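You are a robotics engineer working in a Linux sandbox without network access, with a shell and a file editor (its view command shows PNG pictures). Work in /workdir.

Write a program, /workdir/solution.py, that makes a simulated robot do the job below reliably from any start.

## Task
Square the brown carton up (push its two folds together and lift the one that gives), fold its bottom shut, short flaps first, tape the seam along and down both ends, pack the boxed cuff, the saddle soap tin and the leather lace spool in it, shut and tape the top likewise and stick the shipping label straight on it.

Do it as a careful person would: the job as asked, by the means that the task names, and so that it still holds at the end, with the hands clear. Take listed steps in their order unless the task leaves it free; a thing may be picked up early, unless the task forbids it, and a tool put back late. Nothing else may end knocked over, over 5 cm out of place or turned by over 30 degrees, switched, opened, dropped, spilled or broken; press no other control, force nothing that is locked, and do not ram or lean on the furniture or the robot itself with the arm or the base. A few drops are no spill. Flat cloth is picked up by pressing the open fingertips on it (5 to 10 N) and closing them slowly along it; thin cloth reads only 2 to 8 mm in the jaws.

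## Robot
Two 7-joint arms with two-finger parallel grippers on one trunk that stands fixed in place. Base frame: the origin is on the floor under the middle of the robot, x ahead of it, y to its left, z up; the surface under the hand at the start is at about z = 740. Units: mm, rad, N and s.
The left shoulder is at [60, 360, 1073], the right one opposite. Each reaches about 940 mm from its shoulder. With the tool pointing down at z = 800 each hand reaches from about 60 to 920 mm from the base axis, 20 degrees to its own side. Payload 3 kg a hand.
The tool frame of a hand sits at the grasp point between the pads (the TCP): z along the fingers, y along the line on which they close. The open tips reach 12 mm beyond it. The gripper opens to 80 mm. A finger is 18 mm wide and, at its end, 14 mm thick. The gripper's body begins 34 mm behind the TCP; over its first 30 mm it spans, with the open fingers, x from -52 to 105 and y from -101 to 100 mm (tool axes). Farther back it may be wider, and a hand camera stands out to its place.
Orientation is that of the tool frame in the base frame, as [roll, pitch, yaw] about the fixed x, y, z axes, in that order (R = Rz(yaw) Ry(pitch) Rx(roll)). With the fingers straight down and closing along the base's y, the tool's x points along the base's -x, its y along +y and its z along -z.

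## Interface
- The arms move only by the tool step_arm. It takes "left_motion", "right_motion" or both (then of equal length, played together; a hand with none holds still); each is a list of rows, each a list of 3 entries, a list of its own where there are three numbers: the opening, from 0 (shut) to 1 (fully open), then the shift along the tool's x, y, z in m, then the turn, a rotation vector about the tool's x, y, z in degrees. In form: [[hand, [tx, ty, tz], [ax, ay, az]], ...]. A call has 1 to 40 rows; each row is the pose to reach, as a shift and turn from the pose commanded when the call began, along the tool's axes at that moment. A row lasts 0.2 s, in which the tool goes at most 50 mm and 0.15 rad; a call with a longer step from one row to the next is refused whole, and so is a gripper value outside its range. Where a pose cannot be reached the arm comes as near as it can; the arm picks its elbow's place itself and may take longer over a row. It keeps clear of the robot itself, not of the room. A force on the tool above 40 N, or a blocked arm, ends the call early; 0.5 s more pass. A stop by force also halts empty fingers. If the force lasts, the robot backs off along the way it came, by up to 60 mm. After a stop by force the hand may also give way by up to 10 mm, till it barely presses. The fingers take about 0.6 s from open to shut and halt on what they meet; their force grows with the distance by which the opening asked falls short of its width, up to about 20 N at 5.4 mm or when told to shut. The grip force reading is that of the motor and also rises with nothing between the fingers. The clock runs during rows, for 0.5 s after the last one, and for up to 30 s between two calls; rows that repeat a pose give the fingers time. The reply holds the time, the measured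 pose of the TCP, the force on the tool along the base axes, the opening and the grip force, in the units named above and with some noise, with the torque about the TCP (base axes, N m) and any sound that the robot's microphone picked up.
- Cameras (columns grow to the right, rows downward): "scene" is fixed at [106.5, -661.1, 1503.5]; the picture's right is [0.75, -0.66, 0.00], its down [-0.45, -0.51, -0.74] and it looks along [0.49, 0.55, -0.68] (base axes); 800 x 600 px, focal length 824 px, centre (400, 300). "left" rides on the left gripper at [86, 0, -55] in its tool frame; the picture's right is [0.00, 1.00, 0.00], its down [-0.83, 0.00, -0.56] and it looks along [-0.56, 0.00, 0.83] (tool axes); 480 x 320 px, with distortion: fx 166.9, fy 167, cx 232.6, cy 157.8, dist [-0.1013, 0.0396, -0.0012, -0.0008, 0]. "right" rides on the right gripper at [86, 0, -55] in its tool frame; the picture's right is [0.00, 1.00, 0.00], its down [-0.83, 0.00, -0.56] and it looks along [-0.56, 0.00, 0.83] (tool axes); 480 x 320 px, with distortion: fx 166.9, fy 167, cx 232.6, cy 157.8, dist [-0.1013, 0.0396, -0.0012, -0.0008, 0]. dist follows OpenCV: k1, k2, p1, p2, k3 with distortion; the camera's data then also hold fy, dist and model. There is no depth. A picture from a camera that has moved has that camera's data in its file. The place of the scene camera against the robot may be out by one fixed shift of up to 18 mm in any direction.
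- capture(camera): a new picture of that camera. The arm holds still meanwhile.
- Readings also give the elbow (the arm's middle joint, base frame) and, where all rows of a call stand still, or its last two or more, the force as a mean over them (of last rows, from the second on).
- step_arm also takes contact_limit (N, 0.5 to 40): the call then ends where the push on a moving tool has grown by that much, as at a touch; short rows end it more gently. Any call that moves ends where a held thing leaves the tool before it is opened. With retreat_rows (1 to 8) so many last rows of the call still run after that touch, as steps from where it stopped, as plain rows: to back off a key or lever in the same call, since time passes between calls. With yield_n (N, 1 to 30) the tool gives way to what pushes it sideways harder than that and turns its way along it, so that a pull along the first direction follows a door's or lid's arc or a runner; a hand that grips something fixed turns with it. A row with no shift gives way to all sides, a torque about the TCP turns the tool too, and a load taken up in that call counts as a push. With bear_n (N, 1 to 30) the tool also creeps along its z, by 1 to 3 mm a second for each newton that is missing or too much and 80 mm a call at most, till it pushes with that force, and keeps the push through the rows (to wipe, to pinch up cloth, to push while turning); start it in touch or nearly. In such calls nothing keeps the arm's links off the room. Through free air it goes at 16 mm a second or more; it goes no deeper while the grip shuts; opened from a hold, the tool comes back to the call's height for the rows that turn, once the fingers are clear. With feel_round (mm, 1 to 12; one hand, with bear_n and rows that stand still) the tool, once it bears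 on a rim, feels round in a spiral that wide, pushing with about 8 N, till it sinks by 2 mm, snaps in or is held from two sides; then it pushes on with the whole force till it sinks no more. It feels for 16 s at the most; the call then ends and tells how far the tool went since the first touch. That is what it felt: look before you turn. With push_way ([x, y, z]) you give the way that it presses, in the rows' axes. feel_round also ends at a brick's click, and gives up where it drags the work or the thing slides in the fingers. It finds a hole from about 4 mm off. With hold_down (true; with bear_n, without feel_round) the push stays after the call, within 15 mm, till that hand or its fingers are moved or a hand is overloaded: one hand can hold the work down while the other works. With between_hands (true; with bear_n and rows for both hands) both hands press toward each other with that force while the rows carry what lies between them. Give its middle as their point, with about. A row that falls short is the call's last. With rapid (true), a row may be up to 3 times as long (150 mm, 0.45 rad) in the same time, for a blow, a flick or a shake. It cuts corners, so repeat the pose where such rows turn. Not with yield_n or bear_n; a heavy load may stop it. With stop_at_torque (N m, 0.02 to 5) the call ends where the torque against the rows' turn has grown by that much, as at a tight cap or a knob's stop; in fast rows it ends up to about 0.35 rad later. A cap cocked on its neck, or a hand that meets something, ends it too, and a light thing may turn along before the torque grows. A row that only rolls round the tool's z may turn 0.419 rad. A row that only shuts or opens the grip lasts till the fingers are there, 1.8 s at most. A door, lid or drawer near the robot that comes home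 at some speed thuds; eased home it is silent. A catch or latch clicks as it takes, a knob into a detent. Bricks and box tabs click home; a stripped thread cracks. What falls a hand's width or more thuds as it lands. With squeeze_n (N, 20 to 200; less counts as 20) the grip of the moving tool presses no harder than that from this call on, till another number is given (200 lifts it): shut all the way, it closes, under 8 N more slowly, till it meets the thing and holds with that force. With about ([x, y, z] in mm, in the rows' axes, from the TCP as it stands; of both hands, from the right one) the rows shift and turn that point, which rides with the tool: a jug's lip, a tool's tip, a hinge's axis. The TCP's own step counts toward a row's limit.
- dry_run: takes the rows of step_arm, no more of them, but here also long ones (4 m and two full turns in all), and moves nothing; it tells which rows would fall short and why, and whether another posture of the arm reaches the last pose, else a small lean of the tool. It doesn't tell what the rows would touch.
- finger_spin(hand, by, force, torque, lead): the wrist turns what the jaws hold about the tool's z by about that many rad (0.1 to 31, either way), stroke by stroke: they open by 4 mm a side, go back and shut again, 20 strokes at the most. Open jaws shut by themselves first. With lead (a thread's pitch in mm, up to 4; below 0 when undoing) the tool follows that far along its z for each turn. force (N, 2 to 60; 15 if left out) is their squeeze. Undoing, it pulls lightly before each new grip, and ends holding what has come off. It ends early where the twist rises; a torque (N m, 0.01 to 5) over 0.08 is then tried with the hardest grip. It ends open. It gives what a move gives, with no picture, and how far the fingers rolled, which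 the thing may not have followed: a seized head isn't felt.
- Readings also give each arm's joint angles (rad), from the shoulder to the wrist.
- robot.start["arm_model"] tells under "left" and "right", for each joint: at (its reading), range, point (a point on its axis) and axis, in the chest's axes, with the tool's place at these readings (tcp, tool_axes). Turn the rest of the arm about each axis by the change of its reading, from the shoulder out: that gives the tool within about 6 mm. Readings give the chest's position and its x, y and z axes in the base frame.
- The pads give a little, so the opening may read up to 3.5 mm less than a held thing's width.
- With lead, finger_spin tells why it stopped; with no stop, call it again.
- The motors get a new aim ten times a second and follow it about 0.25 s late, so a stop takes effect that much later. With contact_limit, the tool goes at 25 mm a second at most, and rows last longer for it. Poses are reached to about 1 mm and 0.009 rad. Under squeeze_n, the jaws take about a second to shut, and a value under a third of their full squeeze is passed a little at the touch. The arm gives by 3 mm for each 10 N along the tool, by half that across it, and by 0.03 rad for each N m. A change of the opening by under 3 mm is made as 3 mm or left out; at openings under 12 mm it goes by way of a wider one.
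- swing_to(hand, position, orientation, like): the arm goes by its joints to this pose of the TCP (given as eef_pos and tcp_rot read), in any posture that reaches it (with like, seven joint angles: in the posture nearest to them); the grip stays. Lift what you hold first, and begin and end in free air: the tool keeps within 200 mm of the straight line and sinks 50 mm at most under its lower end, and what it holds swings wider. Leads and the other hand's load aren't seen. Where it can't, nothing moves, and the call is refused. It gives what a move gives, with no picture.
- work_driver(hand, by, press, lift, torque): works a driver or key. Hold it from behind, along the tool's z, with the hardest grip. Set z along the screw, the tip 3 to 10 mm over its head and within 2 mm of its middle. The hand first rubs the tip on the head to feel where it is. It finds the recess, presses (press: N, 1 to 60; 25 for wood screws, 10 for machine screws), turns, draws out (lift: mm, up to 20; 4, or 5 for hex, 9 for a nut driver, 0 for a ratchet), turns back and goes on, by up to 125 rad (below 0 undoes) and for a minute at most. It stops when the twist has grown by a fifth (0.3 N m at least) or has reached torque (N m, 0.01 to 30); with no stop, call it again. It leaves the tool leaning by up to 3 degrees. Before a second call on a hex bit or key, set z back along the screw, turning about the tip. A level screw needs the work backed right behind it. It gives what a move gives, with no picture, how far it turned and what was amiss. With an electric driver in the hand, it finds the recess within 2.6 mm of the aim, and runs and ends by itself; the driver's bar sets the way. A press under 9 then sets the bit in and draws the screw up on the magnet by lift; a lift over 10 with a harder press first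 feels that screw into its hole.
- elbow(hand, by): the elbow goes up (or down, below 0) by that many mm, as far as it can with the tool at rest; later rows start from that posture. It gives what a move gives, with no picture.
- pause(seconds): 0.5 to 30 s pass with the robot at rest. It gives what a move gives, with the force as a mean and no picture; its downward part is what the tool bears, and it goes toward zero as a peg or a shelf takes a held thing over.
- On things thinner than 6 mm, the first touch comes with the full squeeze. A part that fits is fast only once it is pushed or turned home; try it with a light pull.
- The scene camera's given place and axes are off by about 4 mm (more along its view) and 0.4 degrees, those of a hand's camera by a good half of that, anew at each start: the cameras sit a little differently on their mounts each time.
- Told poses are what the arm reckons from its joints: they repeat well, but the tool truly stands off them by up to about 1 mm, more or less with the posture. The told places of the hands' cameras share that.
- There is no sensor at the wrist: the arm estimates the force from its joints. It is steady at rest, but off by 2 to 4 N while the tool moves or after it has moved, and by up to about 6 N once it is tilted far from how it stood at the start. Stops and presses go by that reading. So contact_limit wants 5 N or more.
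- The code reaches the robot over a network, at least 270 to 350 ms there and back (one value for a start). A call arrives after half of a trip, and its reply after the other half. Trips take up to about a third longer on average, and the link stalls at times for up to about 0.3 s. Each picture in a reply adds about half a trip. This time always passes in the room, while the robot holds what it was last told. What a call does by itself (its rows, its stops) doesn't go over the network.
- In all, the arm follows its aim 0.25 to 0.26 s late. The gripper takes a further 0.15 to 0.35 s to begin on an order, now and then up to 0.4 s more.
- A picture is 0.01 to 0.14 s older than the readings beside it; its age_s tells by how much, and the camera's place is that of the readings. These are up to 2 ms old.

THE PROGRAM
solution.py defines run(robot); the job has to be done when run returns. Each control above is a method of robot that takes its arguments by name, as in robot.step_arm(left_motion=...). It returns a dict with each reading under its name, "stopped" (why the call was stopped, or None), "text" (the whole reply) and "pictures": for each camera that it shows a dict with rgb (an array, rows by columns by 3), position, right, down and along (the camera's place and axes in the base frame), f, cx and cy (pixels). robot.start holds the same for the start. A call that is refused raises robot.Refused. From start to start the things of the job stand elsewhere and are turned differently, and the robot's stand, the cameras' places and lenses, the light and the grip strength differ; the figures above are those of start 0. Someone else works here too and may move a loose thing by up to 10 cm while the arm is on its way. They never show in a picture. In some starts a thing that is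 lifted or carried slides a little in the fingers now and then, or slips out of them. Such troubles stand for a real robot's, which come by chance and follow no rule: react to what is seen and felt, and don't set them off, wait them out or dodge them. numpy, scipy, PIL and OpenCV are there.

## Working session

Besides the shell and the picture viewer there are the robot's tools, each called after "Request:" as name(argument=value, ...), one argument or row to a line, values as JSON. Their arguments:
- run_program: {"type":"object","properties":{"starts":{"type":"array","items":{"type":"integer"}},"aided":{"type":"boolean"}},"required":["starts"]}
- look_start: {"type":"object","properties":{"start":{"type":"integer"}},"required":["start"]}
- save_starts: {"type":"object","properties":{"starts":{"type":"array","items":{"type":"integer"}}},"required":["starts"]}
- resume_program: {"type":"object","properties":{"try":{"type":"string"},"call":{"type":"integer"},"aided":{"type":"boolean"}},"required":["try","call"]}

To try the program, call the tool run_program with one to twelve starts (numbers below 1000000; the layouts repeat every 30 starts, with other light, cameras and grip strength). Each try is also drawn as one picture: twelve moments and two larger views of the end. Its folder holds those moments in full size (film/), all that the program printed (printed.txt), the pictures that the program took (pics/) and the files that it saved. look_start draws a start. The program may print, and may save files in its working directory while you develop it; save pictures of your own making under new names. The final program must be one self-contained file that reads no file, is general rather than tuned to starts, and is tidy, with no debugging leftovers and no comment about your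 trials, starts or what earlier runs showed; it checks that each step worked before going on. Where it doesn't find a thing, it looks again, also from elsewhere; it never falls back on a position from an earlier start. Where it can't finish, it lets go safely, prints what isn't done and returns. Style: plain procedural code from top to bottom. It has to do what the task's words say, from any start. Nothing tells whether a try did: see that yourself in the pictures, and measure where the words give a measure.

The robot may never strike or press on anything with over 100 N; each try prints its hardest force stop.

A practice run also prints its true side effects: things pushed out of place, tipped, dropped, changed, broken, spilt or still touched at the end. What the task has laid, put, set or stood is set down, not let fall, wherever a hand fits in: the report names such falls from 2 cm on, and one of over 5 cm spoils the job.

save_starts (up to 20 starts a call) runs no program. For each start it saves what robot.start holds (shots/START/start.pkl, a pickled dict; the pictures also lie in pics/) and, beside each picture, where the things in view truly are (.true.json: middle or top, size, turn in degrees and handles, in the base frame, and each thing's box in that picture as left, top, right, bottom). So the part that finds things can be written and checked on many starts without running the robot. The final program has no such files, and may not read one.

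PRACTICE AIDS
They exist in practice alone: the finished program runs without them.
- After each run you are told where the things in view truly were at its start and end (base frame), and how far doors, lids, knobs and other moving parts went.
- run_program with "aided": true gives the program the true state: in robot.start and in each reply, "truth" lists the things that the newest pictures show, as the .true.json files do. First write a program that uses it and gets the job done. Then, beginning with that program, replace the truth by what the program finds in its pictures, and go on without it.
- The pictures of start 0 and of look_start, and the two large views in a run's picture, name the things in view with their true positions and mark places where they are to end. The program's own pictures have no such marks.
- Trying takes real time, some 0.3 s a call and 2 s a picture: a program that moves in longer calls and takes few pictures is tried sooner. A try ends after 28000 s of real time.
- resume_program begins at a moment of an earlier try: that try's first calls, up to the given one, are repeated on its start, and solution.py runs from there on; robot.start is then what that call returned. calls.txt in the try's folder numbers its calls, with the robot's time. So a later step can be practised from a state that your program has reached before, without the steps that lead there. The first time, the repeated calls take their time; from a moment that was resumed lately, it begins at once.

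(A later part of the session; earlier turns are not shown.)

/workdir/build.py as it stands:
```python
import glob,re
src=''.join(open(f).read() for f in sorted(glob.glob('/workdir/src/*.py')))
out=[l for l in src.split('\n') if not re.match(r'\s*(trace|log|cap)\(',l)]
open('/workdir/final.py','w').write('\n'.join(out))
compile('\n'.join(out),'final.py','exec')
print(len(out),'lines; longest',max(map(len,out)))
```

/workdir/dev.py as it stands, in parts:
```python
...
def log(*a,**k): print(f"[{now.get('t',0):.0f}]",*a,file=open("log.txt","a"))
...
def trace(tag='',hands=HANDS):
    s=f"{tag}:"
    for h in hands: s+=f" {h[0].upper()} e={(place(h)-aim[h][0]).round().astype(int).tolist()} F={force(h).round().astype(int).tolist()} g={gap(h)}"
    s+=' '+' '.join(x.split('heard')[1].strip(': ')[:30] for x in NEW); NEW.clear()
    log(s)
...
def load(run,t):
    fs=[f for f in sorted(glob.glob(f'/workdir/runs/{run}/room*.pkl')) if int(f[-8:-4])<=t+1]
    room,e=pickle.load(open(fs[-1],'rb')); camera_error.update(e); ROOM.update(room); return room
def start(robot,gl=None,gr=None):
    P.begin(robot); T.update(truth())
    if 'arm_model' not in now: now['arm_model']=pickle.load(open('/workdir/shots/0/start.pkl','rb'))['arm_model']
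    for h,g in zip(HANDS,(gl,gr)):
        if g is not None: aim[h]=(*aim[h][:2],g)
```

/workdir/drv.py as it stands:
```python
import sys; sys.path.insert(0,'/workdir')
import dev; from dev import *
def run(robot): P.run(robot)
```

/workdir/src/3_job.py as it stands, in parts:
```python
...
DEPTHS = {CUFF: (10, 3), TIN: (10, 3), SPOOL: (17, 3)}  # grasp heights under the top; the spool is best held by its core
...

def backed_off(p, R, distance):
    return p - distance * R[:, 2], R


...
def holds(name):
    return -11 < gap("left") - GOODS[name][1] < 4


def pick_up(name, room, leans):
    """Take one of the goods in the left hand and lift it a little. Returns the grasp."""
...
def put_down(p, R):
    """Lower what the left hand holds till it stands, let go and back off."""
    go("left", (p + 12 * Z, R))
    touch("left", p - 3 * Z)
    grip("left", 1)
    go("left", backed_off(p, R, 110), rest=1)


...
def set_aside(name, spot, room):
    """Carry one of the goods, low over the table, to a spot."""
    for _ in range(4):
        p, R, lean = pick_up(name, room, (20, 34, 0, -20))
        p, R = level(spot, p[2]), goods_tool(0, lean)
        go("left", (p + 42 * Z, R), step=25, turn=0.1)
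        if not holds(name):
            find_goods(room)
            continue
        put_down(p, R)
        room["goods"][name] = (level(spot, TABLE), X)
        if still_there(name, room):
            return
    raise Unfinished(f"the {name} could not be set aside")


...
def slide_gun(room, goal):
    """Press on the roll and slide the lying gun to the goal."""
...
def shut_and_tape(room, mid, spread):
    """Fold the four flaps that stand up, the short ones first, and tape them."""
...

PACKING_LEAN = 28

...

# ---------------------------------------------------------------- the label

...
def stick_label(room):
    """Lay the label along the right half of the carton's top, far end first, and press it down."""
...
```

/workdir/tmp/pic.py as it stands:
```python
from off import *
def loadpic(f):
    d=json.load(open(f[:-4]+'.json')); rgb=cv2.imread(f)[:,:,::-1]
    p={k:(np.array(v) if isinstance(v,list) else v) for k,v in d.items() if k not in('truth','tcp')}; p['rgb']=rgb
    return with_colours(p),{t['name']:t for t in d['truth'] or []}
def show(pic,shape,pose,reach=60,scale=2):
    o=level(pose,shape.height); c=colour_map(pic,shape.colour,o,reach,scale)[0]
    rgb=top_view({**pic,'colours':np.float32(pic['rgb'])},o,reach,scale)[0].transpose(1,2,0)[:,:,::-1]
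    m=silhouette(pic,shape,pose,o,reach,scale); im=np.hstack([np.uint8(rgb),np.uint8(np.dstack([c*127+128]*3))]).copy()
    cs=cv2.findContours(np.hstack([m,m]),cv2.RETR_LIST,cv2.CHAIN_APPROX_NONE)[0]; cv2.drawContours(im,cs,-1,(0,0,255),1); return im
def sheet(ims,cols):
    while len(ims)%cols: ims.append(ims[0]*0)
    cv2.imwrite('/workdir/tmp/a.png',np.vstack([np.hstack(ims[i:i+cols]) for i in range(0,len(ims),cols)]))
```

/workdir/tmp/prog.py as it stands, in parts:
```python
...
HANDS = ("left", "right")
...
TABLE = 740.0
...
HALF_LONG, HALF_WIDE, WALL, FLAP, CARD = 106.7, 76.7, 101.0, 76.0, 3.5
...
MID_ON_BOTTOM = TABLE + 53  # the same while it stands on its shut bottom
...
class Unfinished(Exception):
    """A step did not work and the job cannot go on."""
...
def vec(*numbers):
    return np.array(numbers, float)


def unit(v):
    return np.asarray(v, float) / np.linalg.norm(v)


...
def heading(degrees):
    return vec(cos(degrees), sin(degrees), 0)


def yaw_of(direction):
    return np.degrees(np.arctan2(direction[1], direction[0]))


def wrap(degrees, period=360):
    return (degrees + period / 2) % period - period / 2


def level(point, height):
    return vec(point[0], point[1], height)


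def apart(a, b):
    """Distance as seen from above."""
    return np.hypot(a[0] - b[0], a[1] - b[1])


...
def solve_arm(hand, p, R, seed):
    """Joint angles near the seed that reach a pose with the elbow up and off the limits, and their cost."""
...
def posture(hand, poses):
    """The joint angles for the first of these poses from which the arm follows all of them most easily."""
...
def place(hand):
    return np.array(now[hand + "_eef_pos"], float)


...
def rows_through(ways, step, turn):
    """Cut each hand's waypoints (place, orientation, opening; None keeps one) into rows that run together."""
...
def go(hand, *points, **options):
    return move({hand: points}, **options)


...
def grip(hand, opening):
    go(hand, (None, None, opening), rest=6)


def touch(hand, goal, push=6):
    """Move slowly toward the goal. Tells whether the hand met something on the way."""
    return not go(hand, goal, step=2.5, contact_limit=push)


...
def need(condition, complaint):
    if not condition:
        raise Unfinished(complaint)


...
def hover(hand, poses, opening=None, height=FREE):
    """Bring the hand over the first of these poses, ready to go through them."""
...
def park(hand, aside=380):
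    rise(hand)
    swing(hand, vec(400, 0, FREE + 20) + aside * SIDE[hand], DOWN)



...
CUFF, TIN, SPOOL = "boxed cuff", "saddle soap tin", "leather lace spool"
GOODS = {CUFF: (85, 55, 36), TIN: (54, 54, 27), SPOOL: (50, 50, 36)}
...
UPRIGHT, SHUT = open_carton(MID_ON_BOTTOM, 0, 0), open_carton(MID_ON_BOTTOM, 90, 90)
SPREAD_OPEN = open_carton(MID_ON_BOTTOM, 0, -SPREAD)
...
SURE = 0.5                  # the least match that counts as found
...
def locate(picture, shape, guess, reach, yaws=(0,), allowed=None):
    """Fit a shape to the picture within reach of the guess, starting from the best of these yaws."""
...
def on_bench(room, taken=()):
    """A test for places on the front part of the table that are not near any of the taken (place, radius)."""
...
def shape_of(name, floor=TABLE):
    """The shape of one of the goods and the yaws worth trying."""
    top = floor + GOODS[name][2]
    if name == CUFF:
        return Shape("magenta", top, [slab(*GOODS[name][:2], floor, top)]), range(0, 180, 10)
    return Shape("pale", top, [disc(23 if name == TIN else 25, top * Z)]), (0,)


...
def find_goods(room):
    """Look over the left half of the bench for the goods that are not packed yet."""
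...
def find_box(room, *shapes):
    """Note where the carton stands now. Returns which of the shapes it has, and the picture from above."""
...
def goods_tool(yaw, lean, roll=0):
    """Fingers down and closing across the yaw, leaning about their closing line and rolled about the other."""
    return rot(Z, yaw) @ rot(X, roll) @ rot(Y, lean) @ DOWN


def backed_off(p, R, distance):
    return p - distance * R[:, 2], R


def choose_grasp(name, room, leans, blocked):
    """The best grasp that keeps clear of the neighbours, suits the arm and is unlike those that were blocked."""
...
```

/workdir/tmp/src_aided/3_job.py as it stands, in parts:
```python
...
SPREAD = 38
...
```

Request:
resume_program(
  try="097_start211",
  call=417,
  aided=true,
)

```text
start 211: the program ran to its end; ended at 925 s after 2 calls; force stops 0; side effects: order cuff is still touched; picture: runs/098_start211/film.png
truly, at the start (base frame, mm): boxed cuff middle [368.0, 339.0, 758.0], turned 144.0 degrees; brown carton inside top [423.0, 141.0, 818.0], turned -115.0 degrees; saddle soap tin middle [610.0, 279.0, 753.0], turned -47.0 degrees; leather lace spool middle [496.0, 427.0, 758.0], turned 37.0 degrees; shipping label middle [515.0, -341.0, 815.0], turned -81.0 degrees; brown carton left bottom flap middle [400.0, 185.0, 748.0], turned to 0.0 degrees (shut 90.0, open 0.0); brown carton left wall middle [476.0, 149.0, 748.0], turned to 2.0 degrees (shut 90.0, open 0.0); brown carton front bottom flap middle [383.0, 160.0, 742.0], turned to 0.0 degrees (shut 90.0, open 0.0); carton leaflet middle [835.0, 0.0, 873.0], turned -87.0 degrees; brown carton left top flap middle [553.0, 112.0, 748.0], turned to 0.0 degrees (shut 90.0, open 0.0); brown carton front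 top flap middle [544.0, 84.0, 742.0], turned to 0.0 degrees (shut 90.0, open 0.0); brown carton back top flap middle [479.0, -52.0, 751.0], turned to 0.0 degrees (shut 90.0, open 0.0); brown carton back wall middle [399.0, -14.0, 751.0], turned to 178.0 degrees (shut 90.0, open 0.0); brown carton back bottom flap middle [319.0, 25.0, 751.0], turned to 0.0 degrees (shut 90.0, open 0.0); card bundle middle [790.0, 475.0, 761.0], turned -90.0 degrees
truly, at the end (base frame, mm): brown carton middle [491.0, 33.0, 792.0], turned 179.0 degrees; boxed cuff middle [489.0, 165.0, 967.0], turned 112.0 degrees; brown carton inside top [493.0, 110.0, 748.0], turned 179.0 degrees; saddle soap tin middle [594.0, 598.0, 753.0], turned -107.0 degrees; leather lace spool middle [471.0, 600.0, 758.0], turned 37.0 degrees; shipping label middle [515.0, -341.0, 815.0], turned -81.0 degrees; brown carton back top flap middle [488.0, 210.0, 873.0], turned to -38.4 degrees (shut 90.0, open 0.0); brown carton right top flap middle [383.0, 111.0, 877.0], turned to 0.2 degrees (shut 90.0, open 0.0); brown carton left top flap middle [597.0, 108.0, 877.0], turned to 0.0 degrees (shut 90.0, open 0.0); brown carton back wall middle [488.0, 187.0, 792.0], turned to 92.5 degrees (shut 90.0, open 0.0); brown carton front top flap middle [491.0, 9.0, 873.0], turned to -38.1 degrees (shut 90.0, open 0.0); brown carton right wall middle [383.0, 112.0, 792.0], turned to 87.5 degrees (shut 90.0, open 0.0); brown carton left wall middle [597.0, 108.0, 792.0], turned to 87.5 degrees (shut 90.0, open 0.0); brown carton back bottom flap middle [487.0, 148.0, 742.0], turned to 90.0 degrees (shut 90.0, open 0.0); brown carton right bottom flap middle [421.0, 112.0, 746.0], turned to 89.9 degrees (shut 90.0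, open 0.0); brown carton left bottom flap middle [558.0, 107.0, 746.0], turned to 90.1 degrees (shut 90.0, open 0.0)
truly, parts that move: brown carton left bottom flap turns from 90 (shut) to 0 (open) degrees: 0 at the start, 0 to 152.9 on the way, 90.1 at the end; brown carton left wall turns from 90 (shut) to 0 (open) degrees: 2 at the start, 2 to 135 on the way, 87.5 at the end; brown carton front bottom flap turns from 90 (shut) to 0 (open) degrees: 0 at the start, 0 to 90.4 on the way, 90.2 at the end; brown carton left top flap turns from 90 (shut) to 0 (open) degrees: 0 at the start, 0 to 0 on the way, 0 at the end; brown carton front top flap turns from 90 (shut) to 0 (open) degrees: 0 at the start, -67 to 1.1 on the way, -38.1 at the end; brown carton back top flap turns from 90 (shut) to 0 (open) degrees: 0 at the start, -67.6 to 1.9 on the way, -38.4 at the end; brown carton back wall turns from 90 (shut) to 0 (open) degrees: 178 at the start, 45 to 178 on the way, 92.5 at the end; brown carton back bottom flap turns from 90 (shut) to 0 (open) degrees: 0 at the start, 0 to 90.4 on the way, 90 at the end
[487.6 166.4 974.8] [-0.88  0.52  1.34  2.1   2.86 -0.57 -0.62] [[-2.86, 2.86], [-1.73, 1.73], [-2.86, 2.86], [0.1, 3.04], [-2.86, 2.86], [-0.58, 3.12], [-3.65, 2.08]]
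[-0.08 -0.41  0.41  2.53  0.77  0.79  1.78]
it found no way there; nothing moved
it found no way there; nothing moved
```

```bash
cd /workdir/tmp && cat off.py; cat > t11.py <<'EOF'
from off import *
now['arm_model']=pickle.load(open('/workdir/shots/0/start.pkl','rb'))['arm_model']; now['chest position']=[0,0,1073]
room=load('097_start211',880); room['goods'][CUFF]=(vec(406,506,740),heading(-2))
p,R,lean=choose_grasp(CUFF,room,(28,),[])
print(p,yaw_of(-R[:,0]),lean)
c,q=posture('left',[backed_off(p,R,110),(p,R)]); print(c,q.round(2))
R2=goods_tool(90,28); over=vec(490,97,975)
print([np.round(x,2) for x in posture('left',[backed_off(p,R,110),(p,R),(over,R2),(level(over,770),R2)])])
aim['left']=(p+42*Z,R,0)
rows=rows_through({'left':[vec(490,357,p[2]+42),vec(490,357,975),(over,R2)]},25,0.1)['left']
for r in rows[::2]:
    q,c=solve_arm('left',r[0],r[1],q); print(r[0].round(),q.round(2),round(c,2))
EOF
python t11.py; python - <<'EOF'
import json
for f in ('v58','v59','v60','v61'):
    import glob
    for g in glob.glob(f'/workdir/runs/097_start211/{f}*json'):
        d=json.load(open(g)); print(g[-25:],[round(x) for x in d['tcp'][0]],[[round(y,2) for y in x] for x in d['tcp'][1]])
EOF
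```

```text
import sys; sys.path.insert(0,'/workdir')
import os; os.chdir('/workdir/tmp')
import dev; from dev import *
now.update(pickle.load(open('/workdir/shots/0/start.pkl','rb')))
[406. 506. 773.] -1.9999999999999996 28
0.001717503530619493 [-0.29  0.22 -0.    2.31 -0.17  1.08 -0.21]
[np.float64(0.0), array([-0.29,  0.22, -0.  ,  2.31, -0.17,  1.08, -0.21])]
[418. 485. 815.] [-0.28  0.27  0.    2.46 -0.19  0.89 -0.16] 0.0
[442. 442. 815.] [-0.18  0.29  0.    2.41 -0.12  0.92 -0.11] 0.0
[466. 400. 815.] [-0.08  0.33  0.    2.35 -0.07  0.95 -0.06] 0.0
[490. 357. 815.] [ 0.01  0.38  0.    2.26 -0.01  0.99 -0.01] 0.0
[490. 357. 861.] [ 0.01  0.27  0.    2.27 -0.01  1.09 -0.02] 0.0
[490. 357. 906.] [ 0.01  0.18  0.    2.26 -0.01  1.19 -0.02] 0.0
[490. 357. 952.] [ 0.01  0.1  -0.    2.23 -0.01  1.3  -0.02] 0.0
[490. 342. 975.] [0.03 0.06 0.   2.21 0.04 1.36 0.07] 0.0
[490. 311. 975.] [ 0.05  0.06 -0.    2.22  0.14  1.34  0.23] 0.0
[490. 281. 975.] [0.09 0.04 0.   2.24 0.25 1.3  0.4 ] 0.0
[490. 250. 975.] [0.12 0.02 0.   2.28 0.35 1.23 0.57] 0.0
[490. 219. 975.] [0.17 0.   0.   2.32 0.44 1.15 0.73] 0.0
[490. 189. 975.] [ 0.23 -0.02  0.    2.36  0.54  1.05  0.9 ] 0.0
[490. 158. 975.] [ 0.3  -0.04  0.    2.4   0.63  0.93  1.07] 0.0
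[490. 128. 975.] [ 0.38 -0.05  0.    2.44  0.7   0.79  1.25] 0.0
[490.  97. 975.] [ 0.47 -0.05  0.    2.46  0.77  0.65  1.44] 0.0
t211/v58_still_there.json [356, 512, 863] [[0.88, -0.06, 0.47], [-0.05, -1.0, -0.03], [0.47, -0.0, -0.88]]
tart211/v59_find_box.json [487, 166, 978] [[0.31, -0.93, 0.19], [-0.82, -0.37, -0.44], [0.48, -0.02, -0.88]]
tart211/v60_find_box.json [487, 165, 982] [[0.3, -0.93, 0.2], [-0.83, -0.36, -0.44], [0.48, -0.03, -0.88]]
tart211/v61_find_box.json [487, 166, 984] [[0.28, -0.94, 0.2], [-0.83, -0.34, -0.44], [0.48, -0.04, -0.87]]
```

```bash
cd /workdir && cp -r src tmp/src_097 && python - <<'EOF'
import re
f='src/3_job.py'; s=open(f).read()
def rep(a,b,n=1):
    global s
    assert s.count(a)==n,(a,s.count(a)); s=s.replace(a,b)
rep('''def backed_off(p, R, distance):
''','''def halfway_round(R, other, lean):
    """The orientation between two on the way that the wrist can turn, which need not be the shorter one."""
    return goods_tool(np.mean([wrap(yaw_of(one[:, 1]) - 45) - 45 for one in (R, other)]), lean)


def backed_off(p, R, distance):
''')
rep('''        p, R, lean = pick_up(name, room, (20, 34, 0, -20))
        p, R = level(spot, p[2]), goods_tool(0, lean)
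        go("left", (p + 42 * Z, R), step=25, turn=0.1)
        if not holds(name):
''','''        from_p, from_R, lean = pick_up(name, room, (20, 34, 0, -20))
        p, R = level(spot, from_p[2]), goods_tool(0, lean)
        go("left", ((from_p + p) / 2 + 42 * Z, halfway_round(from_R, R, lean)), (p + 42 * Z, R), step=25, turn=0.1)
        if not holds(name):
''')
a=s.index('PACKING_LEAN = 28'); b=s.index('# ---------------------------------------------------------------- the label')
s=s[:a]+'''PACKING_LEAN, OVER_FLAPS = 28, TABLE + 235


def set_down_inside(name, spot, R, room):
    """Carry one of the goods into the carton and stand it on a spot."""
    from_p, from_R, lean = pick_up(name, room, (PACKING_LEAN,))
    p = spot + (from_p[2] - TABLE) * Z
    beside = p + 260 * Y if from_p[1] > p[1] + 260 else from_p
    way = [(from_p + 42 * Z, from_R), (level(beside, from_p[2] + 42), from_R), (level(beside, OVER_FLAPS), from_R),
           (level((beside + p) / 2, OVER_FLAPS), halfway_round(from_R, R, lean)), (level(p, OVER_FLAPS), R)]
    if go("left", *way[1:], step=25, turn=0.1) and holds(name):
        go("left", p + 6 * Z, step=8, contact_limit=10)
        trace("in")
        if place("left")[2] < p[2] + 16:
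            touch("left", p - 3 * Z)
            trace(f"down {place('left')[2] - p[2]:.1f}")
            grip("left", 0.95)
        go("left", level(place("left"), OVER_FLAPS), step=20)
    if holds(name):
        go("left", *way[-2::-1], step=25, turn=0.1)
        if holds(name):
            put_down(from_p, from_R)


def push_to_middle(p, R, astray):
    """Close the jaws on a thing that stands astray in the carton and bring it to p, out of the short flaps' way."""
    start = p + 3 * unit(astray)
    hover("left", [(level(start, OVER_FLAPS), R), (start, R)], 0.95, OVER_FLAPS)
    if go("left", start, step=8, contact_limit=10):
        grip("left", 0)
        go("left", p, step=2, rest=2)
        grip("left", 0.95)
    trace("pushed")
    go("left", level(place("left"), OVER_FLAPS), step=20)


def pack(room):
    """Lay the cuff on the carton's floor, then stand the tin and the spool on it. The hand only fits in lengthwise."""
    floor, seen_inside = TABLE + CARD + 0.5, []

    def look_inside(name, height):
        before = room["box"]
        shape, yaws = shape_of(name, height)
        sighting = locate(find_box(room, SPREAD_OPEN)[1], shape, before[0], 85, yaws, on_bench(room, seen_inside))
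        if apart(room["box"][0], before[0]) < 10:  # a flap that the hand has brushed shifts the outline across
            room["box"] = (before[0] + before[1] * ((room["box"][0] - before[0]) @ before[1]), before[1])
        log("inside", name, (sighting.centre - room["box"][0]).round(), round(sighting.match, 2))
        return sighting

    park("right")
    need(find_box(room, SPREAD_OPEN, UPRIGHT)[0] is SPREAD_OPEN, "the long flaps would not stay spread")
    for name, offset, side, height in ((CUFF, -12, -1, floor), (TIN, -39, -1, floor + 36), (SPOOL, 17, 1, floor + 36)):
        for _ in range(5):
            centre, along = room["box"]
            across = np.cross(Z, along)
            spot, R = level(centre + offset * across, height), goods_tool(yaw_of(-side * across), PACKING_LEAN)
            set_down_inside(name, spot, R, room)
            sighting = look_inside(name, height)
            if sighting.match > SURE:
                break
            find_goods(room)
        else:
            raise Unfinished(f"the {name} could not be packed")
        del room["goods"][name]
        if name != CUFF:
            for _ in range(2):
                astray = along * ((sighting.centre - room["box"][0]) @ along)
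                if 5 < np.linalg.norm(astray) < 20:
                    grasp = level(sighting.centre - astray, height + GOODS[name][2] - DEPTHS[name][0] + 2)
                    push_to_middle(grasp, R, astray)
                    sighting = look_inside(name, height)
            seen_inside.append((sighting.centre, 35))


'''+s[b:]
open(f,'w').write(s)
EOF
cat > solution.py <<'EOF'
import sys; sys.path.insert(0,'/workdir')
import dev; from dev import *
def run(robot):
    start(robot,1,0.8); room=load('097_start213',929)
    centre,along=room['box']; across=np.cross(Z,along); height=TABLE+4+36
    pic=find_box(room,SPREAD_OPEN)[1]
    s=locate(pic,shape_of(SPOOL,height)[0],centre,85,(0,),on_bench(room,[(vec(485,130,740),35)]))
    astray=along*((s.centre-room['box'][0])@along); print(astray)
    push_to_middle(level(s.centre-astray,height+36-15),goods_tool(yaw_of(-across),28),astray)
    pic=find_box(room,SPREAD_OPEN)[1]
    s=locate(pic,shape_of(SPOOL,height)[0],centre,85,(0,),on_bench(room,[(vec(485,130,740),35)])); print(s.centre-room['box'][0])
    room['goods']={}
    shut_and_tape(room, MID_ON_BOTTOM, SPREAD)
    stick_label(room)
    slide_gun(room, room["gun home"])
    for hand in HANDS: park(hand)
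EOF
cd tmp && python - <<'EOF'
from off import *
for y in (-182,-170,170,130,-90,0,90):
    R=halfway_round(goods_tool(y,28,15),goods_tool(90,28),28); print(y,round(yaw_of(-R[:,0])))
EOF
```

```text
-182 -46
-170 -40
170 -50
130 110
-90 0
0 45
90 90
```

Request:
resume_program(
  try="097_start213",
  call=424,
  aided=true,
)

```text
start 213: the program ran to its end; ended at 1410 s after 196 calls; force stops 0; side effects: none; picture: runs/099_start213/film.png
truly, at the start (base frame, mm): brown carton middle [501.0, 174.0, 742.0], turned -88.0 degrees; boxed cuff middle [368.0, 520.0, 758.0], turned -25.0 degrees; brown carton inside top [456.0, 173.0, 818.0], turned -88.0 degrees; saddle soap tin middle [376.0, 388.0, 753.0], turned 1.0 degrees; leather lace spool middle [565.0, 373.0, 758.0], turned -115.0 degrees; shipping label middle [572.0, -289.0, 815.0], turned -110.0 degrees; brown carton back top flap middle [593.0, 27.0, 751.0], turned to 0.0 degrees (shut 90.0, open 0.0); carton leaflet middle [794.0, 74.0, 873.0], turned -90.0 degrees; brown carton back wall middle [505.0, 24.0, 751.0], turned to 178.0 degrees (shut 90.0, open 0.0); brown carton back bottom flap middle [416.0, 22.0, 751.0], turned to 0.0 degrees (shut 90.0, open 0.0); label feeder middle [597.0, -298.0, 777.0], turned -110.0 degrees; brown carton front top flap middle [589.0, 176.0, 742.0], turned to 0.0 degrees (shut 90.0, open 0.0); brown carton left top flap middle [585.0, 206.0, 748.0], turned to 0.0 degrees (shut 90.0, open 0.0); brown carton left wall middle [500.0, 204.0, 748.0], turned to 2.0 degrees (shut 90.0, open 0.0); brown carton front bottom flap middle [412.0, 172.0, 742.0], turned to 0.0 degrees (shut 90.0, open 0.0); brown carton left bottom flap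 middle [415.0, 202.0, 748.0], turned to 0.0 degrees (shut 90.0, open 0.0)
truly, at the end (base frame, mm): brown carton middle [496.0, 90.0, 792.0], turned -180.0 degrees; shipping label middle [492.0, 131.0, 845.0], turned -90.0 degrees; brown carton back top flap middle [489.0, 205.0, 843.0], turned to 90.2 degrees (shut 90.0, open 0.0); brown carton right top flap middle [424.0, 168.0, 837.0], turned to 93.5 degrees (shut 90.0, open 0.0); red tape gun middle [373.0, -314.0, 769.0], turned 94.0 degrees; brown carton back wall middle [489.0, 243.0, 792.0], turned to 92.5 degrees (shut 90.0, open 0.0); brown carton front top flap middle [496.0, 128.0, 843.0], turned to 90.3 degrees (shut 90.0, open 0.0); brown carton left top flap middle [561.0, 165.0, 839.0], turned to 90.4 degrees (shut 90.0, open 0.0); brown carton right wall middle [386.0, 166.0, 792.0], turned to 87.5 degrees (shut 90.0, open 0.0); label feeder middle [597.0, -298.0, 777.0], turned -110.0 degrees; brown carton left wall middle [600.0, 167.0, 792.0], turned to 87.5 degrees (shut 90.0, open 0.0)
truly, parts that move: brown carton back top flap turns from 90 (shut) to 0 (open) degrees: 0 at the start, -67.6 to 90.4 on the way, 90.2 at the end; brown carton back wall turns from 90 (shut) to 0 (open) degrees: 178 at the start, 45 to 178 on the way, 92.5 at the end; brown carton back bottom flap turns from 90 (shut) to 0 (open) degrees: 0 at the start, -0.1 to 90.4 on the way, 90 at the end; brown carton front top flap turns from 90 (shut) to 0 (open) degrees: 0 at the start, -66.6 to 90.4 on the way, 90.3 at the end; brown carton left top flap turns from 90 (shut) to 0 (open) degrees: 0 at the start, -0.9 to 148.9 on the way, 90.4 at the end; brown carton left wall turns from 90 (shut) to 0 (open)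 degrees: 2 at the start, 2 to 135 on the way, 87.5 at the end; brown carton front bottom flap turns from 90 (shut) to 0 (open) degrees: 0 at the start, 0 to 90.4 on the way, 90 at the end; brown carton left bottom flap turns from 90 (shut) to 0 (open) degrees: 0 at the start, 0 to 151.1 on the way, 89.7 at the end
[10.26824945 -0.29073792  0.        ]
[7.53798454e-03 2.03236320e+01 0.00000000e+00]
```

```bash
cd /workdir && python - <<'EOF'
f='src/3_job.py'; s=open(f).read()
a='''            grip("left", 0.95)
        go("left", level(place("left"), OVER_FLAPS), step=20)
    if holds(name):'''
b='''            grip("left", 0.95)
    go("left", level(place("left"), OVER_FLAPS), step=20)
    if holds(name):'''
assert s.count(a)==1; open(f,'w').write(s.replace(a,b))
EOF
python build.py && cp final.py solution.py && python -m pyflakes final.py 2>/dev/null
```

```text
1561 lines; longest 127
```

Request:
run_program(
  starts=[216,217],
)

```text
start 216: the program ran to its end; ended at 1634 s after 699 calls; force stops 0; side effects: none; picture: runs/100_start216/film.png
truly, at the start (base frame, mm): brown carton middle [400.0, -5.0, 742.0], turned -90.0 degrees; boxed cuff middle [530.0, 195.0, 758.0], turned -54.0 degrees; brown carton inside top [355.0, -5.0, 818.0], turned -90.0 degrees; saddle soap tin middle [503.0, 327.0, 753.0], turned 15.0 degrees; leather lace spool middle [398.0, 284.0, 758.0], turned -162.0 degrees; shipping label middle [510.0, -465.0, 815.0], turned -90.0 degrees; brown carton back top flap middle [489.0, -155.0, 751.0], turned to 0.0 degrees (shut 90.0, open 0.0); brown carton right top flap middle [485.0, -185.0, 744.0], turned to -0.0 degrees (shut 90.0, open 0.0); brown carton back wall middle [400.0, -155.0, 751.0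], turned to 178.0 degrees (shut 90.0, open 0.0); brown carton right wall middle [400.0, -185.0, 744.0], turned to 2.0 degrees (shut 90.0, open 0.0); brown carton front top flap middle [489.0, -5.0, 742.0], turned to 0.0 degrees (shut 90.0, open 0.0); carton leaflet middle [769.0, -115.0, 873.0], turned -90.0 degrees; brown carton left top flap middle [485.0, 25.0, 748.0], turned to 0.0 degrees (shut 90.0, open 0.0); brown carton back bottom flap middle [311.0, -155.0, 751.0], turned to 0.0 degrees (shut 90.0, open 0.0); brown carton right bottom flap middle [315.0, -185.0, 744.0], turned to -0.0 degrees (shut 90.0, open 0.0); brown carton left wall middle [400.0, 25.0, 748.0], turned to 2.0 degrees (shut 90.0, open 0.0)
truly, at the end (base frame, mm): brown carton middle [474.0, -7.0, 792.0], turned 180.0 degrees; shipping label middle [472.0, 34.0, 845.0], turned -90.0 degrees; red tape gun middle [340.0, -484.0, 769.0], turned 88.0 degrees; label feeder middle [536.0, -465.0, 777.0], turned -90.0 degrees; brown carton back top flap middle [468.0, 108.0, 843.0], turned to 90.2 degrees (shut 90.0, open 0.0); brown carton back wall middle [468.0, 147.0, 792.0], turned to 92.5 degrees (shut 90.0, open 0.0); brown carton right top flap middle [402.0, 71.0, 838.0], turned to 91.2 degrees (shut 90.0, open 0.0); brown carton left top flap middle [539.0, 68.0, 838.0], turned to 91.7 degrees (shut 90.0, open 0.0); brown carton right wall middle [364.0, 70.0, 792.0], turned to 87.5 degrees (shut 90.0, open 0.0); brown carton front top flap middle [474.0, 31.0, 843.0], turned to 90.3 degrees (shut 90.0, open 0.0)
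truly, parts that move: brown carton back top flap turns from 90 (shut) to 0 (open) degrees: 0 at the start, -67.4 to 90.3 on the way, 90.2 at the end; brown carton right top flap turns from 90 (shut) to 0 (open) degrees: -0 at the start, -0 to 150.6 on the way, 91.2 at the end; brown carton back wall turns from 90 (shut) to 0 (open) degrees: 178 at the start, 45 to 178 on the way, 92.5 at the end; brown carton right wall turns from 90 (shut) to 0 (open) degrees: 2 at the start, 2 to 135 on the way, 87.5 at the end; brown carton front top flap turns from 90 (shut) to 0 (open) degrees: 0 at the start, -67.5 to 90.4 on the way, 90.3 at the end; brown carton left top flap turns from 90 (shut) to 0 (open) degrees: 0 at the start, -0.4 to 151.2 on the way, 91.7 at the end; brown carton back bottom flap turns from 90 (shut) to 0 (open) degrees: 0 at the start, -0.2 to 90.4 on the way, 90 at the end; brown carton right bottom flap turns from 90 (shut) to 0 (open) degrees: -0 at the start, -0 to 151.4 on the way, 89.7 at the end
The carton is packed, taped and labelled.

start 217: the program ran to its end; ended at 1420 s after 598 calls; force stops 0; side effects: none; picture: runs/100_start217/film.png
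truly, at the start (base frame, mm): brown carton middle [450.0, 145.0, 742.0], turned -90.0 degrees; boxed cuff middle [310.0, 336.0, 758.0], turned -47.0 degrees; brown carton inside top [405.0, 145.0, 818.0], turned -90.0 degrees; saddle soap tin middle [585.0, 331.0, 753.0], turned -147.0 degrees; leather lace spool middle [318.0, 441.0, 758.0], turned -18.0 degrees; shipping label middle [560.0, -315.0, 815.0], turned -90.0 degrees; brown carton back top flap middle [539.0, -5.0, 751.0], turned to 0.0 degrees (shut 90.0, open 0.0); brown carton back wall middle [450.0, -5.0, 751.0], turned to 178.0 degrees (shut 90.0, open 0.0); carton leaflet middle [819.0, 35.0, 873.0], turned -90.0 degrees; brown carton front top flap middle [539.0, 145.0, 742.0], turned to 0.0 degrees (shut 90.0, open 0.0); brown carton left top flap middle [535.0, 175.0, 748.0], turned to 0.0 degrees (shut 90.0, open 0.0); brown carton left wall middle [450.0, 175.0, 748.0], turned to 2.0 degrees (shut 90.0, open 0.0); brown carton back bottom flap middle [361.0, -5.0, 751.0], turned to 0.0 degrees (shut 90.0, open 0.0); brown carton front bottom flap middle [361.0, 145.0, 742.0], turned to 0.0 degrees (shut 90.0, open 0.0); brown carton left bottom flap middle [365.0, 175.0, 748.0], turned to 0.0 degrees (shut 90.0, open 0.0); label feeder middle [586.0, -315.0, 777.0], turned -90.0 degrees
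truly, at the end (base frame, mm): brown carton middle [493.0, 34.0, 792.0], turned -180.0 degrees; shipping label middle [494.0, 74.0, 845.0], turned -90.0 degrees; red tape gun middle [389.0, -330.0, 769.0], turned 90.0 degrees; brown carton back top flap middle [487.0, 150.0, 843.0], turned to 90.2 degrees (shut 90.0, open 0.0); brown carton back wall middle [487.0, 188.0, 792.0], turned to 92.5 degrees (shut 90.0, open 0.0); brown carton right top flap middle [421.0, 112.0, 838.0], turned to 91.2 degrees (shut 90.0, open 0.0); label feeder middle [586.0, -315.0, 777.0], turned -90.0 degrees; brown carton left top flap middle [559.0, 110.0, 838.0], turned to 91.4 degrees (shut 90.0, open 0.0); brown carton right wall middle [383.0, 111.0, 792.0], turned to 87.5 degrees (shut 90.0, open 0.0); brown carton front top flap middle [493.0, 72.0, 843.0], turned to 90.3 degrees (shut 90.0, open 0.0)
truly, parts that move: brown carton back top flap turns from 90 (shut) to 0 (open) degrees: 0 at the start, -67.2 to 90.4 on the way, 90.2 at the end; brown carton back wall turns from 90 (shut) to 0 (open) degrees: 178 at the start, 45 to 178 on the way, 92.5 at the end; brown carton front top flap turns from 90 (shut) to 0 (open) degrees: 0 at the start, -66.9 to 90.4 on the way, 90.3 at the end; brown carton left top flap turns from 90 (shut) to 0 (open) degrees: 0 at the start, -1.9 to 150.7 on the way, 91.4 at the end; brown carton left wall turns from 90 (shut) to 0 (open) degrees: 2 at the start, 2 to 135 on the way, 87.5 at the end; brown carton back bottom flap turns from 90 (shut) to 0 (open) degrees: 0 at the start, 0 to 90.4 on the way, 90 at the end; brown carton front bottom flap turns from 90 (shut) to 0 (open) degrees: 0 at the start, 0 to 90.4 on the way, 90 at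 the end; brown carton left bottom flap turns from 90 (shut) to 0 (open) degrees: 0 at the start, 0 to 153 on the way, 89.7 at the end
The carton is packed, taped and labelled.
```

View /workdir/runs/100_start216/film.png

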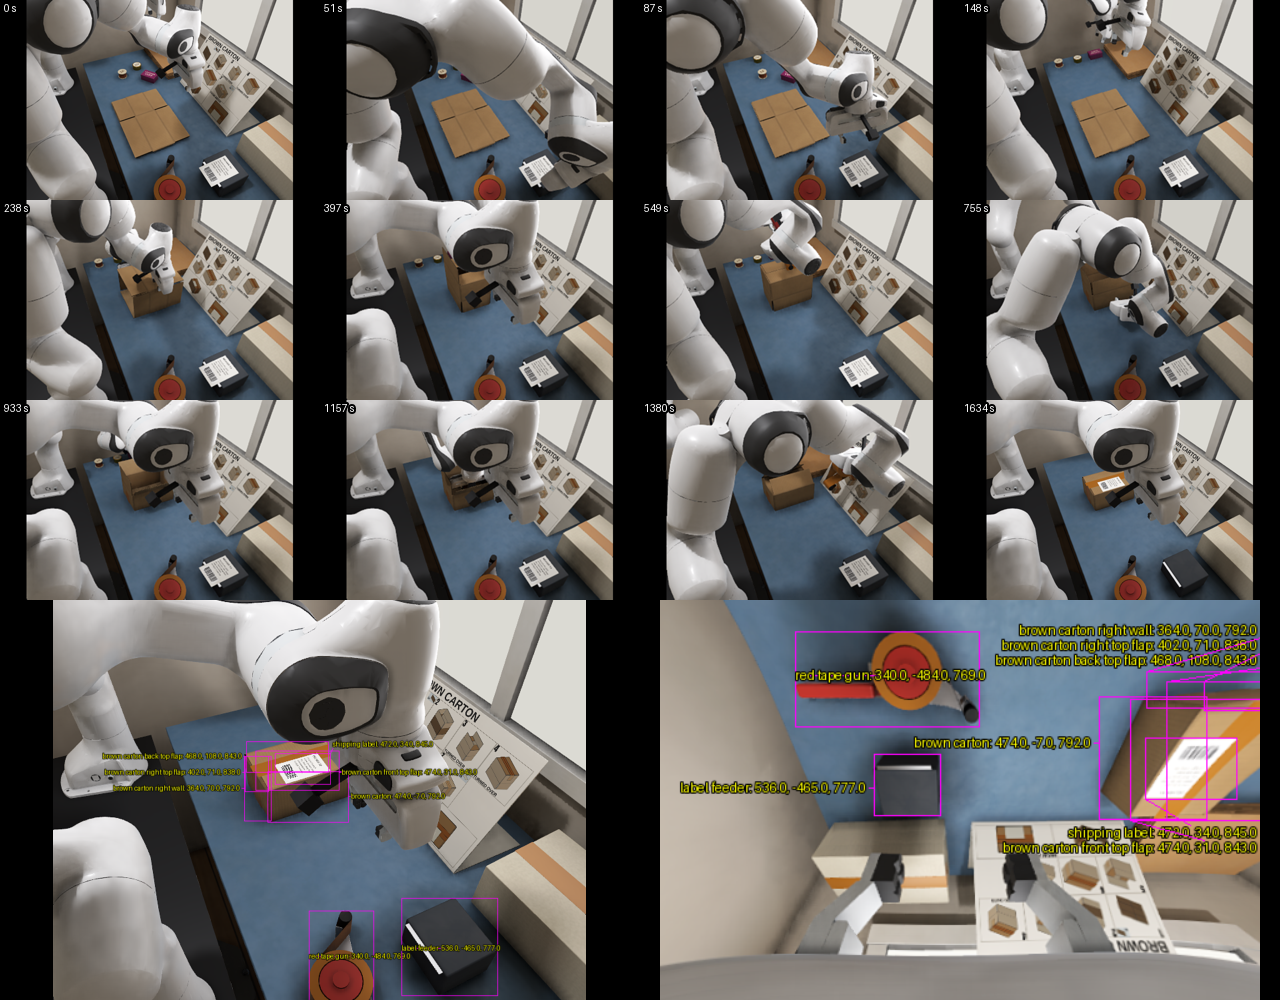

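```bash
cd /workdir && cp final.py tmp/final_100.py && ls runs/100_start216 runs/100_start216/film && ls runs/100_start216/pics | wc -l && ls runs/100_start216/pics | tail -4 && cmp final.py solution.py && echo same
```

```text
runs/100_start216:
calls.txt
film
film.png
pics
printed.txt
solution.py

runs/100_start216/film:
00_0s.png
01_51s.png
02_87s.png
03_148s.png
04_238s.png
05_397s.png
06_549s.png
07_755s.png
08_933s.png
09_1157s.png
10_1380s.png
11_1634s.png
188
752_right.json
752_right.png
759_right.json
759_right.png
same
```

```bash
cd /workdir && a=$(ls runs/100_start216/pics/*_left.png | tail -1); b=$(ls runs/100_start217/pics/*_left.png | tail -1); python mont.py 2 3 $a:130,50,340,220 $b:130,50,340,220; cat mont.py | head -30
```

```text
import sys,cv2,numpy as np,glob,os
if os.path.exists("/workdir/tmp/a.png"): os.remove("/workdir/tmp/a.png")
# mont.py cols scale files...
cols=int(sys.argv[1]); sc=float(sys.argv[2]); fs=sys.argv[3:]
ims=[]
for f in fs:
    crop=None
    if ':' in f: f,c=f.split(':'); crop=[int(x) for x in c.split(',')]
    im=cv2.imread(f)
    if crop: im=im[crop[1]:crop[3],crop[0]:crop[2]]
    if ims: s=min(W/im.shape[1],H/im.shape[0])
    else: s=sc; W=int(im.shape[1]*s); H=int(im.shape[0]*s)
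    im=cv2.resize(im,(min(W,int(im.shape[1]*s)),min(H,int(im.shape[0]*s))),interpolation=cv2.INTER_CUBIC if s>1 else cv2.INTER_AREA)
    t=np.zeros((H,W,3),np.uint8); t[:im.shape[0],:im.shape[1]]=im
    cv2.putText(t,f.split('/')[-1][:-4],(4,14),0,.5,(0,255,0),1); ims.append(t)
while len(ims)%cols: ims.append(np.zeros_like(ims[0]))
cv2.imwrite('/workdir/tmp/a.png',np.vstack([np.hstack(ims[i:i+cols]) for i in range(0,len(ims),cols)]))
```

View /workdir/tmp/a.png

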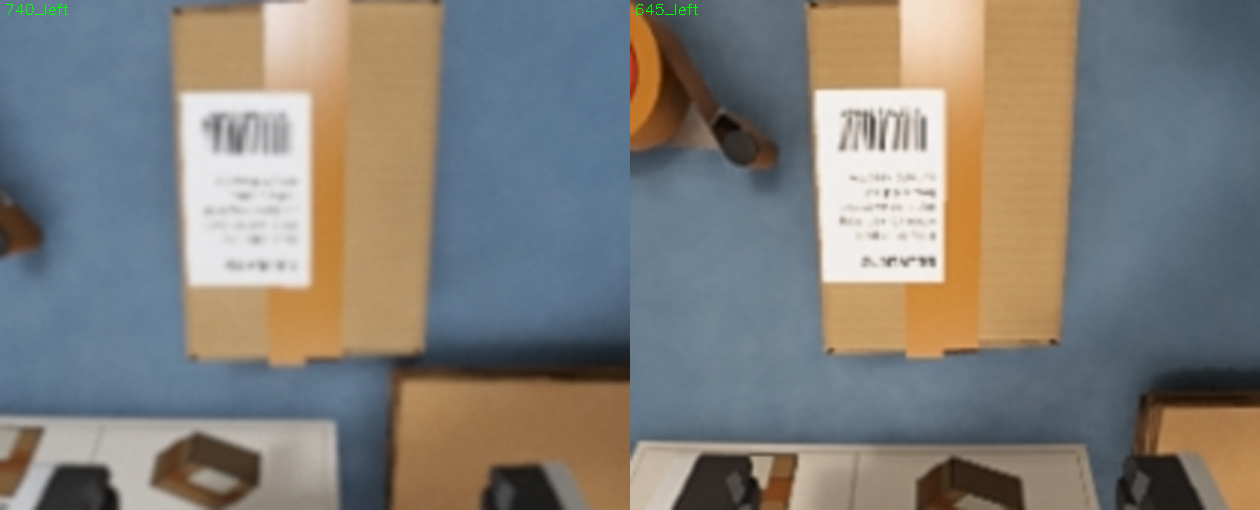

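```bash
cd /workdir && python mont.py 2 3 runs/100_start216/film/04_238s.png:450,120,700,400 runs/100_start217/film/08*.png:450,120,700,400 2>&1 | tail -1; ls runs/*/*leaf* | head -5; ls tmp | tr '\n' ' '
```

```text
TypeError: 'NoneType' object is not subscriptable
runs/084_start31/v01_find_leaflet.json
runs/084_start31/v01_find_leaflet.png
runs/084_start36/v01_find_leaflet.json
runs/084_start36/v01_find_leaflet.png
runs/087_start200/v01_find_leaflet.json
col.py dev_aided.py diag_turn.py e final_100.py lay.png layouts.py log.txt m0.png m1.png m2.png m3.png m4.png off.py pic.py prog.py rooms.pkl src_086 src_091 src_097 src_aided t.py t1.py t10.py t11.py t2.py t3.py t4.py t5.py t6.py t7.py t8.py t9.py vis.py 
```

```bash
cd /workdir/tmp && cat > t12.py <<'EOF'
from pic import *
best=[]
for f in sorted(glob.glob('/workdir/runs/097_start2[01][09]/v*png')):
    try: pic,T=loadpic(f)
    except Exception: continue
    if 'carton leaflet' not in T: continue
    t=T['carton leaflet']; c=vec(*t['centre']); d=c-pic['position']
    if unit(d)@pic['along']>0.72: best.append((np.linalg.norm(d),f))
print(sorted(best)[:5])
EOF
python t12.py; cd ..; python mont.py 1 1.5 runs/100_start216/film/11_1634s.png; ls shots/*/pics/*scene.png | wc -l; python - <<'EOF'
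import json,glob
r=[]
for f in glob.glob('/workdir/shots/*/pics/*scene.true.json'):
    for t in json.load(open(f)) if isinstance(json.load(open(f)),list) else json.load(open(f)).get('things',[]):
        if 'leaflet' in t['name']:
            b=t.get('box'); r.append(((b[2]-b[0])*(b[3]-b[1]),f,b))
print(sorted(r)[-4:])
EOF
```

```text
[(np.float64(327.32413598755585), '/workdir/runs/097_start200/v01_find_leaflet.png'), (np.float64(330.49914708460227), '/workdir/runs/097_start209/v68_gun_droop.png'), (np.float64(337.7132067302078), '/workdir/runs/097_start209/v01_find_leaflet.png'), (np.float64(394.8304371908646), '/workdir/runs/097_start209/v37_gun_droop.png'), (np.float64(447.3944233000675), '/workdir/runs/097_start209/v17_find_flat.png')]
70
[(89823, '/workdir/shots/22/pics/000_scene.true.json', [0, 0, 379, 237]), (99000, '/workdir/shots/121/pics/000_scene.true.json', [467, 46, 797, 346]), (110176, '/workdir/shots/126/pics/000_scene.true.json', [385, 52, 737, 365]), (112161, '/workdir/shots/6/pics/000_scene.true.json', [369, 66, 712, 393])]
```

```bash
cd /workdir && python mont.py 2 2 shots/6/pics/000_scene.png:369,60,720,400 runs/097_start200/v01_find_leaflet.png:80,100,400,320
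```

```text
(no output)
```

View /workdir/tmp/a.png

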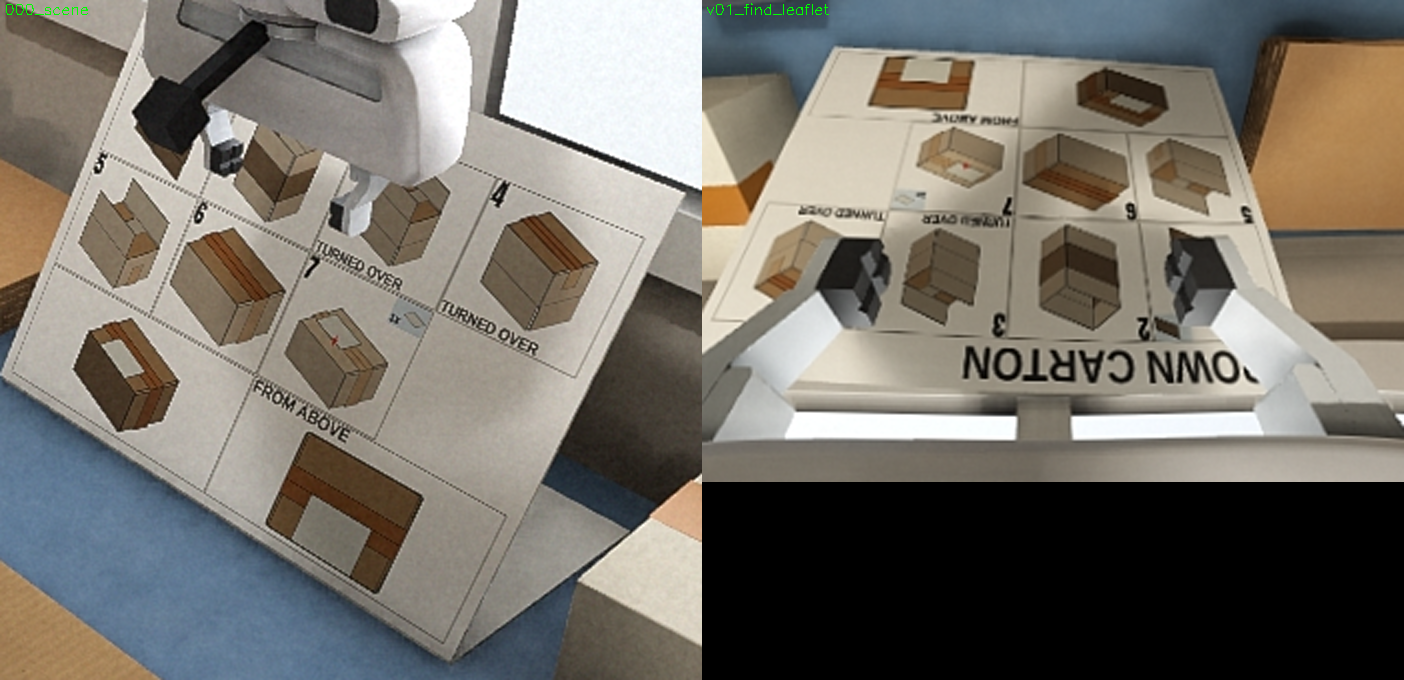

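```bash
cd /workdir; cp drv.py solution.py
```

```text
(no output)
```

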